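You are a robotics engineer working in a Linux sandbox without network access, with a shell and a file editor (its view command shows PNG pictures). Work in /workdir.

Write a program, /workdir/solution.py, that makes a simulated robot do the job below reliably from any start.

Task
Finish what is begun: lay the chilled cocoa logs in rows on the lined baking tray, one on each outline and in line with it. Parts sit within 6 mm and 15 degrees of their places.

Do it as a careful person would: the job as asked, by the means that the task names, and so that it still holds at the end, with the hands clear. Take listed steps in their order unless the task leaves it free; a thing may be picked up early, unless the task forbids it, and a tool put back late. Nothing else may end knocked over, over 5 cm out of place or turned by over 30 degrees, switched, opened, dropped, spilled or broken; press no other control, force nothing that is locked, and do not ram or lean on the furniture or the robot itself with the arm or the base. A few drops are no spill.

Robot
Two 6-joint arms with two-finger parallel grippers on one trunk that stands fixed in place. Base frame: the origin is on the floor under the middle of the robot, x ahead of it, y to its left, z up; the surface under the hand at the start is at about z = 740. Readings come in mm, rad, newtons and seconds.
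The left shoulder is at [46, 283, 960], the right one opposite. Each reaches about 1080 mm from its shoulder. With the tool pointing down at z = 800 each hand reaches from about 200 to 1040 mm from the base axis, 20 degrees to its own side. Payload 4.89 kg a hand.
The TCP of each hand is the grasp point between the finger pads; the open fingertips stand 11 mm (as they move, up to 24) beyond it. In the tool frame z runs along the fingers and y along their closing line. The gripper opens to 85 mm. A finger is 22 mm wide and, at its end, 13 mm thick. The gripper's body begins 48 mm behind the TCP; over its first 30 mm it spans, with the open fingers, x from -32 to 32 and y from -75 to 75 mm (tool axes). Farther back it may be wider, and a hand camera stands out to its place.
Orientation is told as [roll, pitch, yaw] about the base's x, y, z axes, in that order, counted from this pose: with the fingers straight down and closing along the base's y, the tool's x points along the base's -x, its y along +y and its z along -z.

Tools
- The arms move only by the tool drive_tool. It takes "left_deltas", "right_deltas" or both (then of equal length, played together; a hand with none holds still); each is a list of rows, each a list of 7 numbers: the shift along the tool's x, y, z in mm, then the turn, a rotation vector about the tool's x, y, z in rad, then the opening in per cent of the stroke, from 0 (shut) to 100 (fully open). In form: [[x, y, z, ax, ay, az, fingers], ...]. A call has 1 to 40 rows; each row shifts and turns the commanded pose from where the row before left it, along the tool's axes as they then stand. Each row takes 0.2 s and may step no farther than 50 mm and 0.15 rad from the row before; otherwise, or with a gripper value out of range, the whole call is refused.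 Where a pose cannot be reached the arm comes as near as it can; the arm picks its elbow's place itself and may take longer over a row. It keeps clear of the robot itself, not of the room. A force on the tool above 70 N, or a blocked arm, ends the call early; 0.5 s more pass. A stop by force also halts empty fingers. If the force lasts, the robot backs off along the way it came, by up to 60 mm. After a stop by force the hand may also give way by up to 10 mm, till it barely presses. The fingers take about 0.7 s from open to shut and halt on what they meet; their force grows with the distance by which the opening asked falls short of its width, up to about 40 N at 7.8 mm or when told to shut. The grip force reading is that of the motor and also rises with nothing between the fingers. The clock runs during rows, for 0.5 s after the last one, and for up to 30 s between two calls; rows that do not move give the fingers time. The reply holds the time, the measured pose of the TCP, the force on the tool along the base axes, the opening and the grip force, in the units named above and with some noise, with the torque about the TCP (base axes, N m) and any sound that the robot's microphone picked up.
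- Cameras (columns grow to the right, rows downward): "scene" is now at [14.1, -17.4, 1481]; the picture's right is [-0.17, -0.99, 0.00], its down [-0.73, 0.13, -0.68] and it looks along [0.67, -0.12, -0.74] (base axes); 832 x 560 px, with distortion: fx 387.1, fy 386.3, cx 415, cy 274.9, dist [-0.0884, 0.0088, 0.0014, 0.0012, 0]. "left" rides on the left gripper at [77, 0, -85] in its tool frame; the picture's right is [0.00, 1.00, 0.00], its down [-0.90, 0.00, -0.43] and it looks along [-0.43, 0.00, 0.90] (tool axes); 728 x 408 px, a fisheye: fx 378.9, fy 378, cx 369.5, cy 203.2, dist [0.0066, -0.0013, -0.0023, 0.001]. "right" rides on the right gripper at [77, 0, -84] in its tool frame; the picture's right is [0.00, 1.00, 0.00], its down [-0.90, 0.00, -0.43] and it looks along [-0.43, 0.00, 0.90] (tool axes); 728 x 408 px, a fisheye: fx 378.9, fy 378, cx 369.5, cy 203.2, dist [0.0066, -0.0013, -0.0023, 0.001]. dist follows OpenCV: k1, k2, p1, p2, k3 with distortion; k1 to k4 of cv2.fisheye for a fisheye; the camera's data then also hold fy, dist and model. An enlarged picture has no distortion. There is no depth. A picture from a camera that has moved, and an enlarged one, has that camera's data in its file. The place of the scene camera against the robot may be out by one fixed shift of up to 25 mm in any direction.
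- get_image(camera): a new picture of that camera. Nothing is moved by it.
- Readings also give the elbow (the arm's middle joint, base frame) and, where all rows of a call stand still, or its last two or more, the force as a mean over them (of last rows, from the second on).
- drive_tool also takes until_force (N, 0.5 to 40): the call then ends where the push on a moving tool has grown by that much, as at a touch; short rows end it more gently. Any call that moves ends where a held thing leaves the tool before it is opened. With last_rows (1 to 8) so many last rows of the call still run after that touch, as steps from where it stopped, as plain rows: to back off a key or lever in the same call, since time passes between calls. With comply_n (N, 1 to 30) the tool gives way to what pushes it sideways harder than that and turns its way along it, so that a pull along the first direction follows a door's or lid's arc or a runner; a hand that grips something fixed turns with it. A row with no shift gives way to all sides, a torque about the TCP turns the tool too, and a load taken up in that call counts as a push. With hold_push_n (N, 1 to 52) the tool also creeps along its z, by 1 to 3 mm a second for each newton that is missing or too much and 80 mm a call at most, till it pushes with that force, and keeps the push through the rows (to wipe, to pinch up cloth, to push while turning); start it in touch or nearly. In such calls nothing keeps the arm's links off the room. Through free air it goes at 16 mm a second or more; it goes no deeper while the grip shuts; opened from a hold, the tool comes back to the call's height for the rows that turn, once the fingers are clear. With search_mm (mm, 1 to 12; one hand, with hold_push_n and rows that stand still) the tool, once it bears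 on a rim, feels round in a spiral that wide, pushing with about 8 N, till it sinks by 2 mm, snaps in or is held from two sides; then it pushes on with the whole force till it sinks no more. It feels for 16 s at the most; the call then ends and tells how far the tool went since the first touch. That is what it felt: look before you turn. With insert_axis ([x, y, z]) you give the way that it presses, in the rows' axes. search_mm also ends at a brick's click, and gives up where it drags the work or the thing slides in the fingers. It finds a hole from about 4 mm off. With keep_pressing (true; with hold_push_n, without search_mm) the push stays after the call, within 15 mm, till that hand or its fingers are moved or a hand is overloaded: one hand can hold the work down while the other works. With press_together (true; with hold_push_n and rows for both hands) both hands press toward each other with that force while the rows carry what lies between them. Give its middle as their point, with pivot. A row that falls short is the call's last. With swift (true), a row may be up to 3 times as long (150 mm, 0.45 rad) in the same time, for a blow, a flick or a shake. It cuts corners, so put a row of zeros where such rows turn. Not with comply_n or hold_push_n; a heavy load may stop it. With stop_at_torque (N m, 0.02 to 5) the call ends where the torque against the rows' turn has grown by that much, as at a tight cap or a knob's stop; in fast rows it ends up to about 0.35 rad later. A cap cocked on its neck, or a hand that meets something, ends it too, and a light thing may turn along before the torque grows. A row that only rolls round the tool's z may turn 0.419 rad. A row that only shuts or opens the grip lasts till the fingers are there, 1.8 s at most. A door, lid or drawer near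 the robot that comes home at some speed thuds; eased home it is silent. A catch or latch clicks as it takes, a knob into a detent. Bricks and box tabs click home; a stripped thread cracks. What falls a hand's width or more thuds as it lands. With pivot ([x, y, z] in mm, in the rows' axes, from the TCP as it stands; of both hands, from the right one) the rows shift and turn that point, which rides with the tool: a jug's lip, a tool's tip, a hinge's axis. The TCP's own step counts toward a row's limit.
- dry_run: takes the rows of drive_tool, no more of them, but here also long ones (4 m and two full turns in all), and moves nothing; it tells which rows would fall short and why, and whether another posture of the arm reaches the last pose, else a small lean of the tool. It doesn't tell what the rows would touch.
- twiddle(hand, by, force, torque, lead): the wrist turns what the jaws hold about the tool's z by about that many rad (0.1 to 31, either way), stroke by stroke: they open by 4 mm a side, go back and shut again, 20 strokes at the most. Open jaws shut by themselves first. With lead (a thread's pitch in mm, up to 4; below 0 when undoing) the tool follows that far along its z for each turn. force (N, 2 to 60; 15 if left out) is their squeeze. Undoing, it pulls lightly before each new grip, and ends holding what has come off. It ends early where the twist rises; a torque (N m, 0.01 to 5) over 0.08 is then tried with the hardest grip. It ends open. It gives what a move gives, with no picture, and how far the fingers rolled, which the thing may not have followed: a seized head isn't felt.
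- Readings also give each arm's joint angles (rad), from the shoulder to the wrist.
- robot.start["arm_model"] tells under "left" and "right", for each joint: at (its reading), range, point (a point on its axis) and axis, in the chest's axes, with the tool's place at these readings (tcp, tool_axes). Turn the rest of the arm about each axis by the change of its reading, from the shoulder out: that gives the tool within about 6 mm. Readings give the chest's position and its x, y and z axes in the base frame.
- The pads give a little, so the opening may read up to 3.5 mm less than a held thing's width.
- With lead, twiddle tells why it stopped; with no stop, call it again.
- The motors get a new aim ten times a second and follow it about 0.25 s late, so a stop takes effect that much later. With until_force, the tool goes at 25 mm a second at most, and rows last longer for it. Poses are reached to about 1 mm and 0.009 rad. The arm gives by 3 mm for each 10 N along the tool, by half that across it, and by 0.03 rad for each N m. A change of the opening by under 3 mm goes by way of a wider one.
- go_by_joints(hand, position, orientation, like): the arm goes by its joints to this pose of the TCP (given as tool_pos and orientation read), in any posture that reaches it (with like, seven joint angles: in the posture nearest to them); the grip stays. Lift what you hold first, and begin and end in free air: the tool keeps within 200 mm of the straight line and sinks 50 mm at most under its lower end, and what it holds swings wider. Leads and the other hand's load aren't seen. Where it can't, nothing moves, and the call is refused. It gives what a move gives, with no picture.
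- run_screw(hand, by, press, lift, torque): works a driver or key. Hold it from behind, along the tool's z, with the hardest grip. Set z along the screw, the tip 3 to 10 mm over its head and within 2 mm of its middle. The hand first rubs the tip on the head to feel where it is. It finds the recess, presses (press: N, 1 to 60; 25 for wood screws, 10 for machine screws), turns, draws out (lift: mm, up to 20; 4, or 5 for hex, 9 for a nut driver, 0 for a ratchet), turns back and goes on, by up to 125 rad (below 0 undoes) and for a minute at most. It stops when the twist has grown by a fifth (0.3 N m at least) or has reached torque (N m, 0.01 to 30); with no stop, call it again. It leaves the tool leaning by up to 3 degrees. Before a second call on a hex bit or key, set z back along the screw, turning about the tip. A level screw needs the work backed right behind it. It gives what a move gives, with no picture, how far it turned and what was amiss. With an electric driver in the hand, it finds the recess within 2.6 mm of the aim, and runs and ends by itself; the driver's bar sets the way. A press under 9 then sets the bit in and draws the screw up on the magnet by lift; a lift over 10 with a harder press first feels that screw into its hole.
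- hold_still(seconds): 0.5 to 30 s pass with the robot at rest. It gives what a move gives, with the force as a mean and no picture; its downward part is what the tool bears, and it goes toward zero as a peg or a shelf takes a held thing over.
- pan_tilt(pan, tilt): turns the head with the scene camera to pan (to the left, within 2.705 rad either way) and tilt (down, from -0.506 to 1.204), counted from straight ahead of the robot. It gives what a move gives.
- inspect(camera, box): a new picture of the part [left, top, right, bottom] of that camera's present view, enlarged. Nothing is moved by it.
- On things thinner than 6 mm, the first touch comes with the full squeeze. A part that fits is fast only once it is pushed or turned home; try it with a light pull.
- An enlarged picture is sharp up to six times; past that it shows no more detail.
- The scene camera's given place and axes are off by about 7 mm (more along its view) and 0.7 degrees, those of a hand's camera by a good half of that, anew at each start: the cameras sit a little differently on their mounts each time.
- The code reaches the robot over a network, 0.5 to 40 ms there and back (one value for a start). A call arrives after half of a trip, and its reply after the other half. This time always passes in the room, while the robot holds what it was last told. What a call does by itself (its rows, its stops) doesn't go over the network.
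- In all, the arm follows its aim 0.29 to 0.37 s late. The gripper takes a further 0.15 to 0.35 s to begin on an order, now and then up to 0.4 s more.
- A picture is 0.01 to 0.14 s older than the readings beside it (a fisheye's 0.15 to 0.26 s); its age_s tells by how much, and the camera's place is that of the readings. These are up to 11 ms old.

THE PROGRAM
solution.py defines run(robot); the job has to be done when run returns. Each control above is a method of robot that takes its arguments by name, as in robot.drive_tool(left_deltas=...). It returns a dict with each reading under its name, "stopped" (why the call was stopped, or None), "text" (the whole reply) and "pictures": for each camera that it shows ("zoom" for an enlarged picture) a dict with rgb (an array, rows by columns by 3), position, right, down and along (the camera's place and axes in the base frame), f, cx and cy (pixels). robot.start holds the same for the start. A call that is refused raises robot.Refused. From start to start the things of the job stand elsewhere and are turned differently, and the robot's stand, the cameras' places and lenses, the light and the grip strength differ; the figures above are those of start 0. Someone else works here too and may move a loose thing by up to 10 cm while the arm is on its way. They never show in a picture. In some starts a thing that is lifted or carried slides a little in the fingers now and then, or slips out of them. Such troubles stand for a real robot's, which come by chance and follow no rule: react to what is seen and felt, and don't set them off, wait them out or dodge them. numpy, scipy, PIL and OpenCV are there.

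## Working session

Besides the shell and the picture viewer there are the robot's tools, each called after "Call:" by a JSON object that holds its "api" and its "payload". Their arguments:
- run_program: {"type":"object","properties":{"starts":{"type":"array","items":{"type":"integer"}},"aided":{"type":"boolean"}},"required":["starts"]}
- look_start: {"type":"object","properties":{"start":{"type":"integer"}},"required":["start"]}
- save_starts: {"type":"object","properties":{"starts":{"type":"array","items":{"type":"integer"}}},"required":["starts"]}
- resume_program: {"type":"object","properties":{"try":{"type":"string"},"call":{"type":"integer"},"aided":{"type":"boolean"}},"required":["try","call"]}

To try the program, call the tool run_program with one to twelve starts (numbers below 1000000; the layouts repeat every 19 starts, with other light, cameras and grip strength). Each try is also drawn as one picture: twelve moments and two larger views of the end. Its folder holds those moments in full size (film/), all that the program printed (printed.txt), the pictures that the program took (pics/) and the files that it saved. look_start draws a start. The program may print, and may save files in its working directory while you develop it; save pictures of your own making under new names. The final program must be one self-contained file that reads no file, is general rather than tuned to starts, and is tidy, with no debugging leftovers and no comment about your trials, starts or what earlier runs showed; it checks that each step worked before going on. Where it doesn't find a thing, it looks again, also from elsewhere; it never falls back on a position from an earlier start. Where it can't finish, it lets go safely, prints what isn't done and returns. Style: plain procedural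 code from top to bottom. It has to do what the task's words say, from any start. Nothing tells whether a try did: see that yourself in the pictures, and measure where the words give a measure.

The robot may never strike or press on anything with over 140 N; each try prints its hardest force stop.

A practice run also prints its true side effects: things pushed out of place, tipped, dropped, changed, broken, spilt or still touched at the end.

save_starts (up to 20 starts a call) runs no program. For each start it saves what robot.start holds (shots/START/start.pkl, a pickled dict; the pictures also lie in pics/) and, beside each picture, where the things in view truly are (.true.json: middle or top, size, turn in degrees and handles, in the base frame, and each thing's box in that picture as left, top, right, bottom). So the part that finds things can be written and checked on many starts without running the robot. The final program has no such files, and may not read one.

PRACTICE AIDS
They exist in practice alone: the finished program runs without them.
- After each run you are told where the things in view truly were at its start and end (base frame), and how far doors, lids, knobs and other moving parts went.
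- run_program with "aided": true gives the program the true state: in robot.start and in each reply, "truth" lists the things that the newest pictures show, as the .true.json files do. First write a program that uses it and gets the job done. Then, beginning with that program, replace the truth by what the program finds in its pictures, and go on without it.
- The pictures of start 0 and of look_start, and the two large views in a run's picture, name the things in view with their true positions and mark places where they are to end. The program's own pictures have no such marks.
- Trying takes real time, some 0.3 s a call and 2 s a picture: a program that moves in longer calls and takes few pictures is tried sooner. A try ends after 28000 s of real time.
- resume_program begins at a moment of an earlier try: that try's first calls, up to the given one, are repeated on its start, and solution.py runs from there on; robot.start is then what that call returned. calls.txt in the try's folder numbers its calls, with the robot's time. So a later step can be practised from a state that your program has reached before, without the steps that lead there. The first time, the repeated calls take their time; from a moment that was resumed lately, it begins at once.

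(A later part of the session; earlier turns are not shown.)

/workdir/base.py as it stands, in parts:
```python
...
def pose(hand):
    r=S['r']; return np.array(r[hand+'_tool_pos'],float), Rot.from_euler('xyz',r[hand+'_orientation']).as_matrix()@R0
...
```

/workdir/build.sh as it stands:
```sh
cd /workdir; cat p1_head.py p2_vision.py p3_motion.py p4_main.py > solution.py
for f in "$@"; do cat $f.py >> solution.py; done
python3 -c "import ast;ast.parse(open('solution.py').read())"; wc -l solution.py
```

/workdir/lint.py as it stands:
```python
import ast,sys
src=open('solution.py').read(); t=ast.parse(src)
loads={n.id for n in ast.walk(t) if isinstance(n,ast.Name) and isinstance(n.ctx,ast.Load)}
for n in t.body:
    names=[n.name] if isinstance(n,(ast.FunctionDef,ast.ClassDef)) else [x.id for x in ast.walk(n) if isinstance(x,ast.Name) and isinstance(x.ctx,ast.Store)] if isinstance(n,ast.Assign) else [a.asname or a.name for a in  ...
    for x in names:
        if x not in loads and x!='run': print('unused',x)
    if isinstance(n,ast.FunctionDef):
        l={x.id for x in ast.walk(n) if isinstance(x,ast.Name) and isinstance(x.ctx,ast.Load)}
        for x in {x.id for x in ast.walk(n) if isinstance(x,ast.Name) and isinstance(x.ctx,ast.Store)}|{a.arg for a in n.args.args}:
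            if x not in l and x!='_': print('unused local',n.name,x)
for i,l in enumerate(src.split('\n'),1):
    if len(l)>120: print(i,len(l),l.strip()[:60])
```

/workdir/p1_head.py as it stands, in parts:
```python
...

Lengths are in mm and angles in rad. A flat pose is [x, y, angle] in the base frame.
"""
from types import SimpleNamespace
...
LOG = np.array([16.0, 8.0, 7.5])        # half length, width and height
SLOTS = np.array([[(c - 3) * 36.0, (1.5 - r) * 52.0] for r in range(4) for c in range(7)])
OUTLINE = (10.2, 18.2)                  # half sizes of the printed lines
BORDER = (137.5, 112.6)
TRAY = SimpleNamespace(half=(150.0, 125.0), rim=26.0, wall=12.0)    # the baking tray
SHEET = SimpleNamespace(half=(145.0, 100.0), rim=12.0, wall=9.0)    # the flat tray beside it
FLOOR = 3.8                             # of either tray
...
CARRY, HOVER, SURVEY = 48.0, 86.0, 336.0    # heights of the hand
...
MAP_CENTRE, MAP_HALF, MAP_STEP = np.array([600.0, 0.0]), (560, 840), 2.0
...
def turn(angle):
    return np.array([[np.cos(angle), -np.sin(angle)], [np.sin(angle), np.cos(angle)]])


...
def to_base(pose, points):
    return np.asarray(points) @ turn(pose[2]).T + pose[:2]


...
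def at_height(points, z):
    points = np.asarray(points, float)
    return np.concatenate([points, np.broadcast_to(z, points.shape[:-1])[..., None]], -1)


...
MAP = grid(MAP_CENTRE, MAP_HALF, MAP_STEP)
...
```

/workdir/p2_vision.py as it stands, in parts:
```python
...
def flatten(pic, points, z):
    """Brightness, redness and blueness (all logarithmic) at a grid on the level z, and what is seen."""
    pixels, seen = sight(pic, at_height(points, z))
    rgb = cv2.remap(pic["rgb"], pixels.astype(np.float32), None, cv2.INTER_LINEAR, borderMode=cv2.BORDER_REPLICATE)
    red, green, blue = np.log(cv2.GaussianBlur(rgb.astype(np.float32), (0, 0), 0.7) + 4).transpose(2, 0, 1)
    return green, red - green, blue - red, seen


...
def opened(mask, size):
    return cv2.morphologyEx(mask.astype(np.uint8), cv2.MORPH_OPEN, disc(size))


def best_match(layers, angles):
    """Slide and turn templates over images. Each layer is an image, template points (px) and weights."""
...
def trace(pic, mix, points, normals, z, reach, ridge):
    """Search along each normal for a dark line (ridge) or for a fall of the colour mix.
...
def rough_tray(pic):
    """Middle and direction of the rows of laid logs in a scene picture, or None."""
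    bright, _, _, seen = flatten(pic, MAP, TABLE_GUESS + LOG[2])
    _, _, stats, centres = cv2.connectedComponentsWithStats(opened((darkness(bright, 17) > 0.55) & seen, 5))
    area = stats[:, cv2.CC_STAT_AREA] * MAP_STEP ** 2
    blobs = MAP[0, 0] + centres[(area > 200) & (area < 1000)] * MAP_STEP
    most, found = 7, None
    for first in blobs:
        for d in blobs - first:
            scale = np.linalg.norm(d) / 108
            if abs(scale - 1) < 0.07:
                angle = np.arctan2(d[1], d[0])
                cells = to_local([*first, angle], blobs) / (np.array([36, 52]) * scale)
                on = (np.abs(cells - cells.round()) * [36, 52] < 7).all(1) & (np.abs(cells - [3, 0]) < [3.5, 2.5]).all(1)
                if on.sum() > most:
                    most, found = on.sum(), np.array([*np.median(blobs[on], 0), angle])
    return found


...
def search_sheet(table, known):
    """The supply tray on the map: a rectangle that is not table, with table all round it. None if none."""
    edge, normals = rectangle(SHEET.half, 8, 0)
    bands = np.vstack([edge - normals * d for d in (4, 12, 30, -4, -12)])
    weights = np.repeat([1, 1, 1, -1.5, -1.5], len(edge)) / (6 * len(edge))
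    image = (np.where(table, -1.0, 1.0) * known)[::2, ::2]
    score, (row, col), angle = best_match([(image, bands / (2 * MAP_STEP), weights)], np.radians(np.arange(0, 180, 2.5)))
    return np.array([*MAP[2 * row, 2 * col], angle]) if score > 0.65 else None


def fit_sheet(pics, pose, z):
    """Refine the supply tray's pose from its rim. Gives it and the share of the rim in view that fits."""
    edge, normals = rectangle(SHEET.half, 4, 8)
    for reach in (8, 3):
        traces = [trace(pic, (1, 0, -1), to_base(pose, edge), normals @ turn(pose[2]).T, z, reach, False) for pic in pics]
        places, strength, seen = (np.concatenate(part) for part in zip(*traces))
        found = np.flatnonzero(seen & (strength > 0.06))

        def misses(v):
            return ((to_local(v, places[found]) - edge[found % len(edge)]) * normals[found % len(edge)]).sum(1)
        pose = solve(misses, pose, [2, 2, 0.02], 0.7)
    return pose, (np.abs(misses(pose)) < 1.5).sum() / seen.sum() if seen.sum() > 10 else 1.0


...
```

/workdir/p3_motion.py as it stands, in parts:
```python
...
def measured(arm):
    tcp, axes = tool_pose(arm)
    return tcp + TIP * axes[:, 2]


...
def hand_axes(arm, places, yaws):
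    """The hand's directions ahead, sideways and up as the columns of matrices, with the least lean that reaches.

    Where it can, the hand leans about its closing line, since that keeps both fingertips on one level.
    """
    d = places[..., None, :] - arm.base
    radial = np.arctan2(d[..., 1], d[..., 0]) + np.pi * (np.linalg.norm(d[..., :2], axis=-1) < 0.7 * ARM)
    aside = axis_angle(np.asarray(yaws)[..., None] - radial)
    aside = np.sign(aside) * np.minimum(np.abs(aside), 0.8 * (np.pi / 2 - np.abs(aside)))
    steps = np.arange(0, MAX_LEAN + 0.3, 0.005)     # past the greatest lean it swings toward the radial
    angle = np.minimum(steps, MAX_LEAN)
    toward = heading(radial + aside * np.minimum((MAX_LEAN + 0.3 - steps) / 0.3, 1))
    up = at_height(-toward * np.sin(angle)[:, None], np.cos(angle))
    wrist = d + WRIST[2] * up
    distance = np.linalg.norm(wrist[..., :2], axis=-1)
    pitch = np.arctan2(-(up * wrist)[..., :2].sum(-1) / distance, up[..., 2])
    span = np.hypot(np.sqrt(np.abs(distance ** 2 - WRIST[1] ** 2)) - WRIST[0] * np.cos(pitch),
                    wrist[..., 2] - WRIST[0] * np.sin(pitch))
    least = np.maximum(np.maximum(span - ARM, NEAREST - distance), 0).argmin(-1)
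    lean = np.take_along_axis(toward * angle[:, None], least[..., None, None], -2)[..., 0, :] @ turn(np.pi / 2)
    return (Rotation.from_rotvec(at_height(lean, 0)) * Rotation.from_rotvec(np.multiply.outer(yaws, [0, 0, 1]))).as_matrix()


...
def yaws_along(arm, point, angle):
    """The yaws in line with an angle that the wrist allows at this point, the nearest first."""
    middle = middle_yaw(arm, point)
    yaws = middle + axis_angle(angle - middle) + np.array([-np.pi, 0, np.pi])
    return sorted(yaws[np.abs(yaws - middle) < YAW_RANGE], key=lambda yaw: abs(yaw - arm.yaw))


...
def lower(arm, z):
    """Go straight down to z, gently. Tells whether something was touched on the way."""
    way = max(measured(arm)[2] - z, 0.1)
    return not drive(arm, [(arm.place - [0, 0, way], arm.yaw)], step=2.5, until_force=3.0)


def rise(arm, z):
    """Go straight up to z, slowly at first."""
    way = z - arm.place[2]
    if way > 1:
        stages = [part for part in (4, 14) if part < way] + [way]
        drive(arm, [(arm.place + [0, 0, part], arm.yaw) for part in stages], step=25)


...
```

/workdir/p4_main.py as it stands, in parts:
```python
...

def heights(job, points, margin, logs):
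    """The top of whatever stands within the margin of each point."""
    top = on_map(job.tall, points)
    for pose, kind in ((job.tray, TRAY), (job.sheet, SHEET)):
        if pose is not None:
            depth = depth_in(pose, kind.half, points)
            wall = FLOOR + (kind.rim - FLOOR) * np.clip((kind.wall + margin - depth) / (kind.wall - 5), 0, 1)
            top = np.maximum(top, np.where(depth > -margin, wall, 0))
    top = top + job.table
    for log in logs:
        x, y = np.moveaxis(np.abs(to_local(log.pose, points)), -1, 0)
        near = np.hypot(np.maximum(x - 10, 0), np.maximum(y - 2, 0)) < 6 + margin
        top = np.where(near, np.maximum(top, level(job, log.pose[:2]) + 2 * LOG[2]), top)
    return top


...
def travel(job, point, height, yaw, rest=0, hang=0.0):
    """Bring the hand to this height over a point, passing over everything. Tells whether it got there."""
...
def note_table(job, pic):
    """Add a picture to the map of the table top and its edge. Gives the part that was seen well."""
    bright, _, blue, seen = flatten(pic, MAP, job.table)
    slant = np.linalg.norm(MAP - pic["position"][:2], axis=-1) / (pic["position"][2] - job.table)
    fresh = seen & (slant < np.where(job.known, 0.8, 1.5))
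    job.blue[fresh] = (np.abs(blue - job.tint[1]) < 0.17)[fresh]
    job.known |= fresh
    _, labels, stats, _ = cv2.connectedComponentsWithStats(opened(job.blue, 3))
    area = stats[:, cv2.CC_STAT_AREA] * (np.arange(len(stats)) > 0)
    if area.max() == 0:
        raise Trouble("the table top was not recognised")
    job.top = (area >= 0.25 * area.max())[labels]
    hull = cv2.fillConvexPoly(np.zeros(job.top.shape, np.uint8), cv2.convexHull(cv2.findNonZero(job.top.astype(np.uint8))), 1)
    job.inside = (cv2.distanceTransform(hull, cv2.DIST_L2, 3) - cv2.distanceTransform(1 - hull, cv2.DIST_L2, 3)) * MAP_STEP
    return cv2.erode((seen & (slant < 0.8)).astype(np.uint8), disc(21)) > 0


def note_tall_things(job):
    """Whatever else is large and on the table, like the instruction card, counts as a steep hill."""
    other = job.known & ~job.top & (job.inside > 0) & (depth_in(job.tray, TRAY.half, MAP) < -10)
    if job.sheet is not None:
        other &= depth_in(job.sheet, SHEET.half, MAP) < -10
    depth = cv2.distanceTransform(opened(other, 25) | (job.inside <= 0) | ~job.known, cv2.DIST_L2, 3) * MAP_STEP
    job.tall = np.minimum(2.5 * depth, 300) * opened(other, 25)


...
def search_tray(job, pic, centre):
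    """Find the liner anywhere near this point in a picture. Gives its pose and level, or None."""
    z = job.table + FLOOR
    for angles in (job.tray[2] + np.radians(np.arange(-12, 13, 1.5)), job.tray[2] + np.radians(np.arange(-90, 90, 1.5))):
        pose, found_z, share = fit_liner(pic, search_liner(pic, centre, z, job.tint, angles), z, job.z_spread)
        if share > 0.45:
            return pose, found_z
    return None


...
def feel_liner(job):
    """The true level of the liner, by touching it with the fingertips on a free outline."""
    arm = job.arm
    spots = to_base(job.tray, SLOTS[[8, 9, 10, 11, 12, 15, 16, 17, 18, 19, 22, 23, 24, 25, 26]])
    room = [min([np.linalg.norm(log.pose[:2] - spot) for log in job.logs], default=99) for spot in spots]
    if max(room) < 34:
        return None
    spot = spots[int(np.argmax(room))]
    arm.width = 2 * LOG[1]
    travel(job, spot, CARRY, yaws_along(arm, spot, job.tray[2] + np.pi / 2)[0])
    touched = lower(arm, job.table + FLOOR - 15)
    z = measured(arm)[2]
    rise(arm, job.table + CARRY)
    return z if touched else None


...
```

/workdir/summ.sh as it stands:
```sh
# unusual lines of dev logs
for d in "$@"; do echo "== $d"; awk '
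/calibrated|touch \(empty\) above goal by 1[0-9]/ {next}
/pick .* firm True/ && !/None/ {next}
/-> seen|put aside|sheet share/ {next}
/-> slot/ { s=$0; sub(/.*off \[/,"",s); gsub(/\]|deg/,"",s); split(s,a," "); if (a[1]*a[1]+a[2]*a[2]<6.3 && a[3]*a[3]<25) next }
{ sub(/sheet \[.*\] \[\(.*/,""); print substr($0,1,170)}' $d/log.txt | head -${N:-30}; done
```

Call:
{"api": "run_program", "payload": {"starts": [41,48,52]}}

```text
start 41: the program ran to its end; ended at 491 s after 376 calls; force stops 0; side effects: none; picture: runs/019_start41/film.png
truly, at the start (base frame, mm): chilled cocoa log middle [494.0, 229.0, 751.0], turned -45.0 degrees; chilled cocoa log middle [519.0, 204.0, 751.0], turned -45.0 degrees; chilled cocoa log middle [544.0, 178.0, 751.0], turned -45.0 degrees; chilled cocoa log middle [570.0, 153.0, 751.0], turned -45.0 degrees; chilled cocoa log middle [595.0, 127.0, 751.0], turned -45.0 degrees; chilled cocoa log middle [621.0, 102.0, 751.0], turned -45.0 degrees; chilled cocoa log middle [646.0, 76.0, 751.0], turned -45.0 degrees; chilled cocoa log middle [457.0, 192.0, 751.0], turned -45.0 degrees; chilled cocoa log middle [482.0, 167.0, 751.0], turned -45.0 degrees; chilled cocoa log middle [508.0, 141.0, 751.0], turned -45.0 degrees; chilled cocoa log middle [533.0, 116.0, 751.0], turned -45.0 degrees; chilled cocoa log middle [559.0, 91.0, 751.0], turned -45.0 degrees; chilled cocoa log middle [584.0, 65.0, 751.0], turned -45.0 degrees; chilled cocoa log middle [610.0, 40.0, 751.0], turned -45.0 degrees; chilled cocoa log middle [420.0, 156.0, 751.0], turned -45.0 degrees; chilled cocoa log middle [445.0, 130.0, 751.0], turned -45.0 degrees
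truly, at the end (base frame, mm): chilled cocoa log middle [494.0, 229.0, 751.0], turned -45.0 degrees; chilled cocoa log middle [519.0, 204.0, 751.0], turned -45.0 degrees; chilled cocoa log middle [544.0, 178.0, 751.0], turned -45.0 degrees; chilled cocoa log middle [570.0, 153.0, 751.0], turned -45.0 degrees; chilled cocoa log middle [595.0, 127.0, 751.0], turned -45.0 degrees; chilled cocoa log middle [621.0, 102.0, 751.0], turned -45.0 degrees; chilled cocoa log middle [646.0, 76.0, 751.0], turned -45.0 degrees; chilled cocoa log middle [457.0, 192.0, 751.0], turned -45.0 degrees; chilled cocoa log middle [482.0, 167.0, 751.0], turned -45.0 degrees; chilled cocoa log middle [508.0, 141.0, 751.0], turned -45.0 degrees; chilled cocoa log middle [533.0, 116.0, 751.0], turned -45.0 degrees; chilled cocoa log middle [559.0, 91.0, 751.0], turned -45.0 degrees; chilled cocoa log middle [584.0, 65.0, 751.0], turned -45.0 degrees; chilled cocoa log middle [610.0, 40.0, 751.0], turned -45.0 degrees; chilled cocoa log middle [420.0, 156.0, 751.0], turned -45.0 degrees; chilled cocoa log middle [445.0, 130.0, 751.0], turned -45.0 degrees
Done: every outline has its log.

start 48: the program ran to its end; ended at 764 s after 708 calls; force stops 0; side effects: none; picture: runs/019_start48/film.png
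truly, at the start (base frame, mm): chilled cocoa log middle [461.0, 163.0, 751.0], turned -90.0 degrees; chilled cocoa log middle [461.0, 127.0, 751.0], turned -90.0 degrees; chilled cocoa log middle [461.0, 91.0, 751.0], turned -90.0 degrees; chilled cocoa log middle [461.0, 55.0, 751.0], turned -90.0 degrees; chilled cocoa log middle [461.0, 19.0, 751.0], turned -90.0 degrees; chilled cocoa log middle [461.0, -17.0, 751.0], turned -90.0 degrees; chilled cocoa log middle [461.0, -53.0, 751.0], turned -90.0 degrees; chilled cocoa log middle [409.0, 163.0, 751.0], turned -90.0 degrees; chilled cocoa log middle [409.0, 127.0, 751.0], turned -90.0 degrees; chilled cocoa log middle [409.0, 91.0, 751.0], turned -90.0 degrees; chilled cocoa log middle [409.0, 55.0, 751.0], turned -90.0 degrees; chilled cocoa log middle [409.0, 19.0, 751.0], turned -90.0 degrees; chilled cocoa log middle [409.0, -17.0, 751.0], turned -90.0 degrees; chilled cocoa log middle [409.0, -53.0, 751.0], turned -90.0 degrees; chilled cocoa log middle [357.0, 163.0, 751.0], turned -90.0 degrees; chilled cocoa log middle [357.0, 127.0, 751.0], turned -90.0 degrees
truly, at the end (base frame, mm): chilled cocoa log middle [461.0, 163.0, 751.0], turned -90.0 degrees; chilled cocoa log middle [461.0, 127.0, 751.0], turned -90.0 degrees; chilled cocoa log middle [461.0, 91.0, 751.0], turned -90.0 degrees; chilled cocoa log middle [461.0, 55.0, 751.0], turned -90.0 degrees; chilled cocoa log middle [461.0, 19.0, 751.0], turned -90.0 degrees; chilled cocoa log middle [461.0, -17.0, 751.0], turned -90.0 degrees; chilled cocoa log middle [461.0, -53.0, 751.0], turned -90.0 degrees; chilled cocoa log middle [409.0, 163.0, 751.0], turned -90.0 degrees; chilled cocoa log middle [409.0, 127.0, 751.0], turned -90.0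 degrees; chilled cocoa log middle [409.0, 91.0, 751.0], turned -90.0 degrees; chilled cocoa log middle [409.0, 55.0, 751.0], turned -90.0 degrees; chilled cocoa log middle [409.0, 19.0, 751.0], turned -90.0 degrees; chilled cocoa log middle [409.0, -17.0, 751.0], turned -90.0 degrees; chilled cocoa log middle [409.0, -53.0, 751.0], turned -90.0 degrees; chilled cocoa log middle [357.0, 163.0, 751.0], turned -90.0 degrees; chilled cocoa log middle [357.0, 127.0, 751.0], turned -90.0 degrees
The left arm gives up: no more logs were found that could be picked up.
Done: every outline has its log.

start 52: the program ran to its end; ended at 590 s after 447 calls; force stops 0; side effects: none; picture: runs/019_start52/film.png
truly, at the start (base frame, mm): chilled cocoa log middle [458.0, 194.0, 751.0], turned -45.0 degrees; chilled cocoa log middle [484.0, 168.0, 751.0], turned -45.0 degrees; chilled cocoa log middle [509.0, 143.0, 751.0], turned -45.0 degrees; chilled cocoa log middle [535.0, 117.0, 751.0], turned -45.0 degrees; chilled cocoa log middle [560.0, 92.0, 751.0], turned -45.0 degrees; chilled cocoa log middle [585.0, 66.0, 751.0], turned -45.0 degrees; chilled cocoa log middle [611.0, 41.0, 751.0], turned -45.0 degrees; chilled cocoa log middle [421.0, 157.0, 751.0], turned -45.0 degrees; chilled cocoa log middle [447.0, 132.0, 751.0], turned -45.0 degrees; chilled cocoa log middle [472.0, 106.0, 751.0], turned -45.0 degrees; chilled cocoa log middle [498.0, 81.0, 751.0], turned -45.0 degrees; chilled cocoa log middle [523.0, 55.0, 751.0], turned -45.0 degrees; chilled cocoa log middle [549.0, 30.0, 751.0], turned -45.0 degrees; chilled cocoa log middle [574.0, 4.0, 751.0], turned -45.0 degrees; chilled cocoa log middle [385.0, 120.0, 751.0], turned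 -45.0 degrees; chilled cocoa log middle [410.0, 95.0, 751.0], turned -45.0 degrees
truly, at the end (base frame, mm): chilled cocoa log middle [458.0, 194.0, 751.0], turned -45.0 degrees; chilled cocoa log middle [484.0, 168.0, 751.0], turned -45.0 degrees; chilled cocoa log middle [509.0, 143.0, 751.0], turned -45.0 degrees; chilled cocoa log middle [535.0, 117.0, 751.0], turned -45.0 degrees; chilled cocoa log middle [560.0, 92.0, 751.0], turned -45.0 degrees; chilled cocoa log middle [586.0, 66.0, 751.0], turned -45.0 degrees; chilled cocoa log middle [611.0, 41.0, 751.0], turned -45.0 degrees; chilled cocoa log middle [421.0, 157.0, 751.0], turned -45.0 degrees; chilled cocoa log middle [447.0, 132.0, 751.0], turned -45.0 degrees; chilled cocoa log middle [472.0, 106.0, 751.0], turned -45.0 degrees; chilled cocoa log middle [498.0, 81.0, 751.0], turned -45.0 degrees; chilled cocoa log middle [523.0, 55.0, 751.0], turned -45.0 degrees; chilled cocoa log middle [549.0, 30.0, 751.0], turned -45.0 degrees; chilled cocoa log middle [574.0, 4.0, 751.0], turned -45.0 degrees; chilled cocoa log middle [385.0, 120.0, 751.0], turned -45.0 degrees; chilled cocoa log middle [410.0, 95.0, 751.0], turned -45.0 degrees
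Done: every outline has its log.
```

```bash
cd /workdir; N=200 sh summ.sh runs/019_start* | grep -v "low liner\|survey\|unreachable" | cut -c1-170; sh build.sh; python3 lint.py
```

```text
== runs/019_start41
[334s] pick [454.5 -67.4] pic 37 cost 4.6 shift 4 w 16 play 5 tip 6.5 firm False yaw -0.29  held 16.4 16.9
[388s] pick [463.3 -16.8] pic 42 cost 6.3 shift -6 w 32 play 5 tip 6.6 firm False yaw 2.04  held 32.0 17.1
[445s] pick [421.5 169.2] pic 47 cost 4.6 shift 4 w 16 play 5 tip 5.3 firm False yaw -0.08  held 15.7 16.7
END [491s] open [] logs 28 worst 1.3 3.2 real 361 pics 52
== runs/019_start48
[71s] pick [ -14.8 -167.6] pic 11 cost 5.5 shift 0 w 32 play 5 tip 1.8 firm False yaw -2.89  held 32.5 22.0
[194s] pick [210.  130.7] pic 22 cost 9.4 shift 0 w 16 play 5 tip 8.7 firm False yaw 0.82  held 13.3 7.8
[295s]     -> slot 21 off [0.3 3. ] -1.3deg pic 32 logs 28 open 6
[298s]   !! drive short None goal [ 212.3 -359.3  826.1] at [ 239.2 -206.3  824.4] w 60.6
[298s] look [ 403.9 -173.4] nothing loose; pic 33
[300s]   !! drive short None goal [ 340.    54.9 1076.1] at [ 241.8 -200.2  880.1] w 81.4
[324s]   !! drive short None goal [222.3 -37.7 788.1] at [216.3 -46.6 794.4] w 16.3
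[371s]   !! drive short None goal [ 261.9 -385.9  826.1] at [ 271.9 -259.4  826.7] w 60.0
[371s] look [ 442.  -111.8] nothing loose; pic 42
[373s]   !! drive short None goal [ 339.8   54.8 1076.1] at [ 272.9 -260.1  829.6] w 85.0
[379s]   !! tray relocated [382.9  54.7   4.7]
[395s]   !! drive short None goal [ 271.9 -364.9 1076.1] at [ 270.1 -345.  1069.6] w 85.0
[397s]   !! drive short None goal [ 619.  -323.5  826.1] at [ 271.  -345.5 1069.8] w 60.0
[397s] look [372.  227.9] nothing loose; pic 49
[399s]   !! drive short None goal [ 339.7   54.6 1076.1] at [ 271.1 -345.5 1069.9] w 85.0
[403s]   !! tray relocated [382.8  54.5   4.7]
[423s] pick [482.4  61.7] pic 53 cost 4.0 shift 0 w 16 play 5 tip 2.8 firm False yaw 0.88  held 16.2 23.1
[465s]   !! drive short None goal [ 212.2 -358.4  826.1] at [ 247.9 -217.4  825.1] w 59.7
[465s] look [ 402.7 -173. ] nothing loose; pic 58
[467s]   !! drive short None goal [ 339.7   54.5 1076.1] at [ 251.7 -211.2  855.6] w 80.7
[470s]   !! tray relocated [382.8  54.9   4.7]
[478s]   !! drive short None goal [ 282.1 -389.1  826.1] at [ 326.3 -361.  1083.5] w 60.1
[478s]   hemmed in [ 443.8 -112.3] no grip
[514s]   !! drive short None goal [ 212.  -360.4  826.1] at [ 250.  -221.9  821.6] w 60.0
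[514s] look [ 405.  -173.5] nothing loose; pic 66
[515s]   !! drive short None goal [ 339.5   54.8 1076.1] at [ 254.7 -216.8  849. ] w 81.0
[518s]   !! tray relocated [383.3  55.2   4.7]
[527s]   !! drive short None goal [ 281.7 -390.6  826.1] at [ 330.5 -364.  1089.1] w 60.2
[527s]   hemmed in [ 444.2 -113.5] no grip
[529s]   !! drive short None goal [ 211.7 -360.2  826.1] at [ 330.5 -364.  1089. ] w 60.2
[529s]   hemmed in [ 403.7 -173.7] no grip
[530s]   !! drive short None goal [ 281.1 -389.4  826.1] at [ 330.5 -364.  1089. ] w 60.2
[530s]   hemmed in [ 442.4 -113.3] no grip
[532s]   !! drive short None goal [ 212.4 -358.9  826.1] at [ 330.5 -364.  1089. ] w 60.2
[532s]   hemmed in [ 403.7 -173.7] no grip
[534s]   !! drive short None goal [ 281.1 -389.4  826.1] at [ 330.5 -364.  1089. ] w 60.2
[534s]   hemmed in [ 442.4 -113.3] no grip
[536s]   !! drive short None goal [ 212.4 -358.9  826.1] at [ 330.5 -364.  1089. ] w 60.2
== runs/019_start52
[60s] pick [176.7 -12.2] pic 10 cost 6.5 shift -4 w 32 play 5 tip 2.1 firm False yaw -0.73  held 32.8 9.8
[159s] pick [ 208.7 -103.9] pic 20 cost 9.4 shift 0 w 16 play 5 tip 9.2 firm False yaw 0.55  held 13.3 4.8
[325s] pick [ 327.4 -154. ] pic 37 cost 5.6 shift -2 w 32 play 5 tip 2.5 firm False yaw 0.61  held 32.2 10.4
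[437s] pick [423.1 -84.4] pic 48 cost 4.3 shift 2 w 16 play 5 tip 3.6 firm False yaw -0.98  held 16.1 10.2
[491s] pick [446.7 -25.3] pic 53 cost 4.7 shift -4 w 16 play 5 tip 5.7 firm False yaw -3.22  held 16.0 9.9
[544s] pick [483.9  66.6] pic 58 cost 5.5 shift 6 w 18 play 5 tip 7.7 firm False yaw -1.04  held 16.4 5.5
END [590s] open [] logs 28 worst 1.5 2.3 real 424 pics 63
1241 solution.py
unused local note_table bright
253 121 on = (np.abs(cells - cells.round()) * [36, 52] < 7).all(1) &
317 121 score, (row, col), angle = best_match([(image, bands / (2 * 
325 122 traces = [trace(pic, (1, 0, -1), to_base(pose, edge), normal
438 124 return (Rotation.from_rotvec(at_height(lean, 0)) * Rotation.
749 126 hull = cv2.fillConvexPoly(np.zeros(job.top.shape, np.uint8),
750 123 job.inside = (cv2.distanceTransform(hull, cv2.DIST_L2, 3) - 
802 121 for angles in (job.tray[2] + np.radians(np.arange(-12, 13, 1
```

```bash
cd /workdir && python3 - <<'EOF'
def sub(f,a,b):
    s=open(f).read(); assert s.count(a)==1,(f,a,s.count(a)); open(f,'w').write(s.replace(a,b))
v,mo,m='p2_vision.py','p3_motion.py','p4_main.py'
import glob
def anyf(a,b):
    fs=[f for f in ['p1_head.py',v,mo,m] if a in open(f).read()]; assert len(fs)==1,a; sub(fs[0],a,b)
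anyf('''                on = (np.abs(cells - cells.round()) * [36, 52] < 7).all(1) & (np.abs(cells - [3, 0]) < [3.5, 2.5]).all(1)
''','''                on = (np.abs(cells - cells.round()) * PITCH < 7).all(1)
                on &= (np.abs(cells - [3, 0]) < [3.5, 2.5]).all(1)
''')
anyf("(np.array([36, 52]) * scale)","(PITCH * scale)")
anyf("np.linalg.norm(d) / 108","np.linalg.norm(d) / (3 * PITCH[0])")
anyf('''SLOTS = np.array([[(c - 3) * 36.0, (1.5 - r) * 52.0] for r in range(4) for c in range(7)])
''','''PITCH = np.array([36.0, 52.0])          # of the outlines, along a row and from row to row
SLOTS = PITCH * [[place - 3, 1.5 - row] for row in range(4) for place in range(7)]
''')
anyf('''OUTLINE = (10.2, 18.2)                  # half sizes of the printed lines
BORDER = (137.5, 112.6)
''','''OUTLINE, BORDER = (10.2, 18.2), (137.5, 112.6)      # half sizes of the lines printed on the liner
''')
anyf('''    score, (row, col), angle = best_match([(image, bands / (2 * MAP_STEP), weights)], np.radians(np.arange(0, 180, 2.5)))
''','''    angles = np.radians(np.arange(0, 180, 2.5))
    score, (row, col), angle = best_match([(image, bands / (2 * MAP_STEP), weights)], angles)
''')
anyf('''        traces = [trace(pic, (1, 0, -1), to_base(pose, edge), normals @ turn(pose[2]).T, z, reach, False) for pic in pics]
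''','''        outward = normals @ turn(pose[2]).T
        traces = [trace(pic, (1, 0, -1), to_base(pose, edge), outward, z, reach, False) for pic in pics]
''')
anyf('''    return (Rotation.from_rotvec(at_height(lean, 0)) * Rotation.from_rotvec(np.multiply.outer(yaws, [0, 0, 1]))).as_matrix()
''','''    upright = Rotation.from_rotvec(np.multiply.outer(yaws, [0, 0, 1]))
    return (Rotation.from_rotvec(at_height(lean, 0)) * upright).as_matrix()
''')
anyf('''    hull = cv2.fillConvexPoly(np.zeros(job.top.shape, np.uint8), cv2.convexHull(cv2.findNonZero(job.top.astype(np.uint8))), 1)
    job.inside = (cv2.distanceTransform(hull, cv2.DIST_L2, 3) - cv2.distanceTransform(1 - hull, cv2.DIST_L2, 3)) * MAP_STEP
''','''    corners = cv2.convexHull(cv2.findNonZero(job.top.astype(np.uint8)))
    hull = cv2.fillConvexPoly(np.zeros(job.top.shape, np.uint8), corners, 1) > 0
    job.inside = depth_on_map(hull) - depth_on_map(~hull)
''')
anyf('''    depth = cv2.distanceTransform(opened(other, 25) | (job.inside <= 0) | ~job.known, cv2.DIST_L2, 3) * MAP_STEP
    job.tall = np.minimum(2.5 * depth, 300) * opened(other, 25)
''','''    large = opened(other, 25)
    job.tall = large * np.minimum(2.5 * depth_on_map(large | (job.inside <= 0) | ~job.known), 300)
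''')
anyf('''def heights(job, points, margin, logs):''','''def depth_on_map(mask):
    """How far each point of the map lies inside the mask."""
    return cv2.distanceTransform(mask.astype(np.uint8), cv2.DIST_L2, 3) * MAP_STEP


def heights(job, points, margin, logs):''')
anyf('''    for angles in (job.tray[2] + np.radians(np.arange(-12, 13, 1.5)), job.tray[2] + np.radians(np.arange(-90, 90, 1.5))):
''','''    for span in (12, 90):
        angles = job.tray[2] + np.radians(np.arange(-span, span + 1, 1.5))
''')
anyf('''    bright, _, blue, seen = flatten(pic, MAP, job.table)
''','''    _, _, blue, seen = flatten(pic, MAP, job.table)
''')
anyf('''    travel(job, spot, CARRY, yaws_along(arm, spot, job.tray[2] + np.pi / 2)[0])
    touched = lower(arm, job.table + FLOOR - 15)
    z = measured(arm)[2]
    rise(arm, job.table + CARRY)
    return z if touched else None
''','''    if not travel(job, spot, CARRY, yaws_along(arm, spot, job.tray[2] + np.pi / 2)[0]):
        return None
    touched = lower(arm, job.table + FLOOR - 15)
    z = measured(arm)[2]
    rise(arm, job.table + CARRY)
    return z if touched and z < job.table + FLOOR + 9 else None
''')
anyf('''    """The true level of the liner, by touching it with the fingertips on a free outline."""
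    arm = job.arm
    spots = to_base(job.tray, SLOTS[[8, 9, 10, 11, 12, 15, 16, 17, 18, 19, 22, 23, 24, 25, 26]])
''','''    """The true level of the liner, by touching it with the fingertips on a free outline. None if that fails."""
    arm = job.arm
    spots = to_base(job.tray, SLOTS[np.abs(SLOTS[:, 0]) < 2.5 * PITCH[0]])
''')
anyf('''Lengths are in mm and angles in rad. A flat pose is [x, y, angle] in the base frame.
''','''The head camera finds the tray. The hand camera is then calibrated on the liner's print and looks over the
table for loose logs. Each log is looked at closely, gripped, laid on the next outline and checked there.
A log that cannot be gripped squarely where it lies is first moved into the open.

Lengths are in mm and angles in rad. A flat pose is [x, y, angle] in the base frame.
''')
EOF
sh build.sh; python3 lint.py; sh build.sh dev
```

```text
1257 solution.py
1320 solution.py
```

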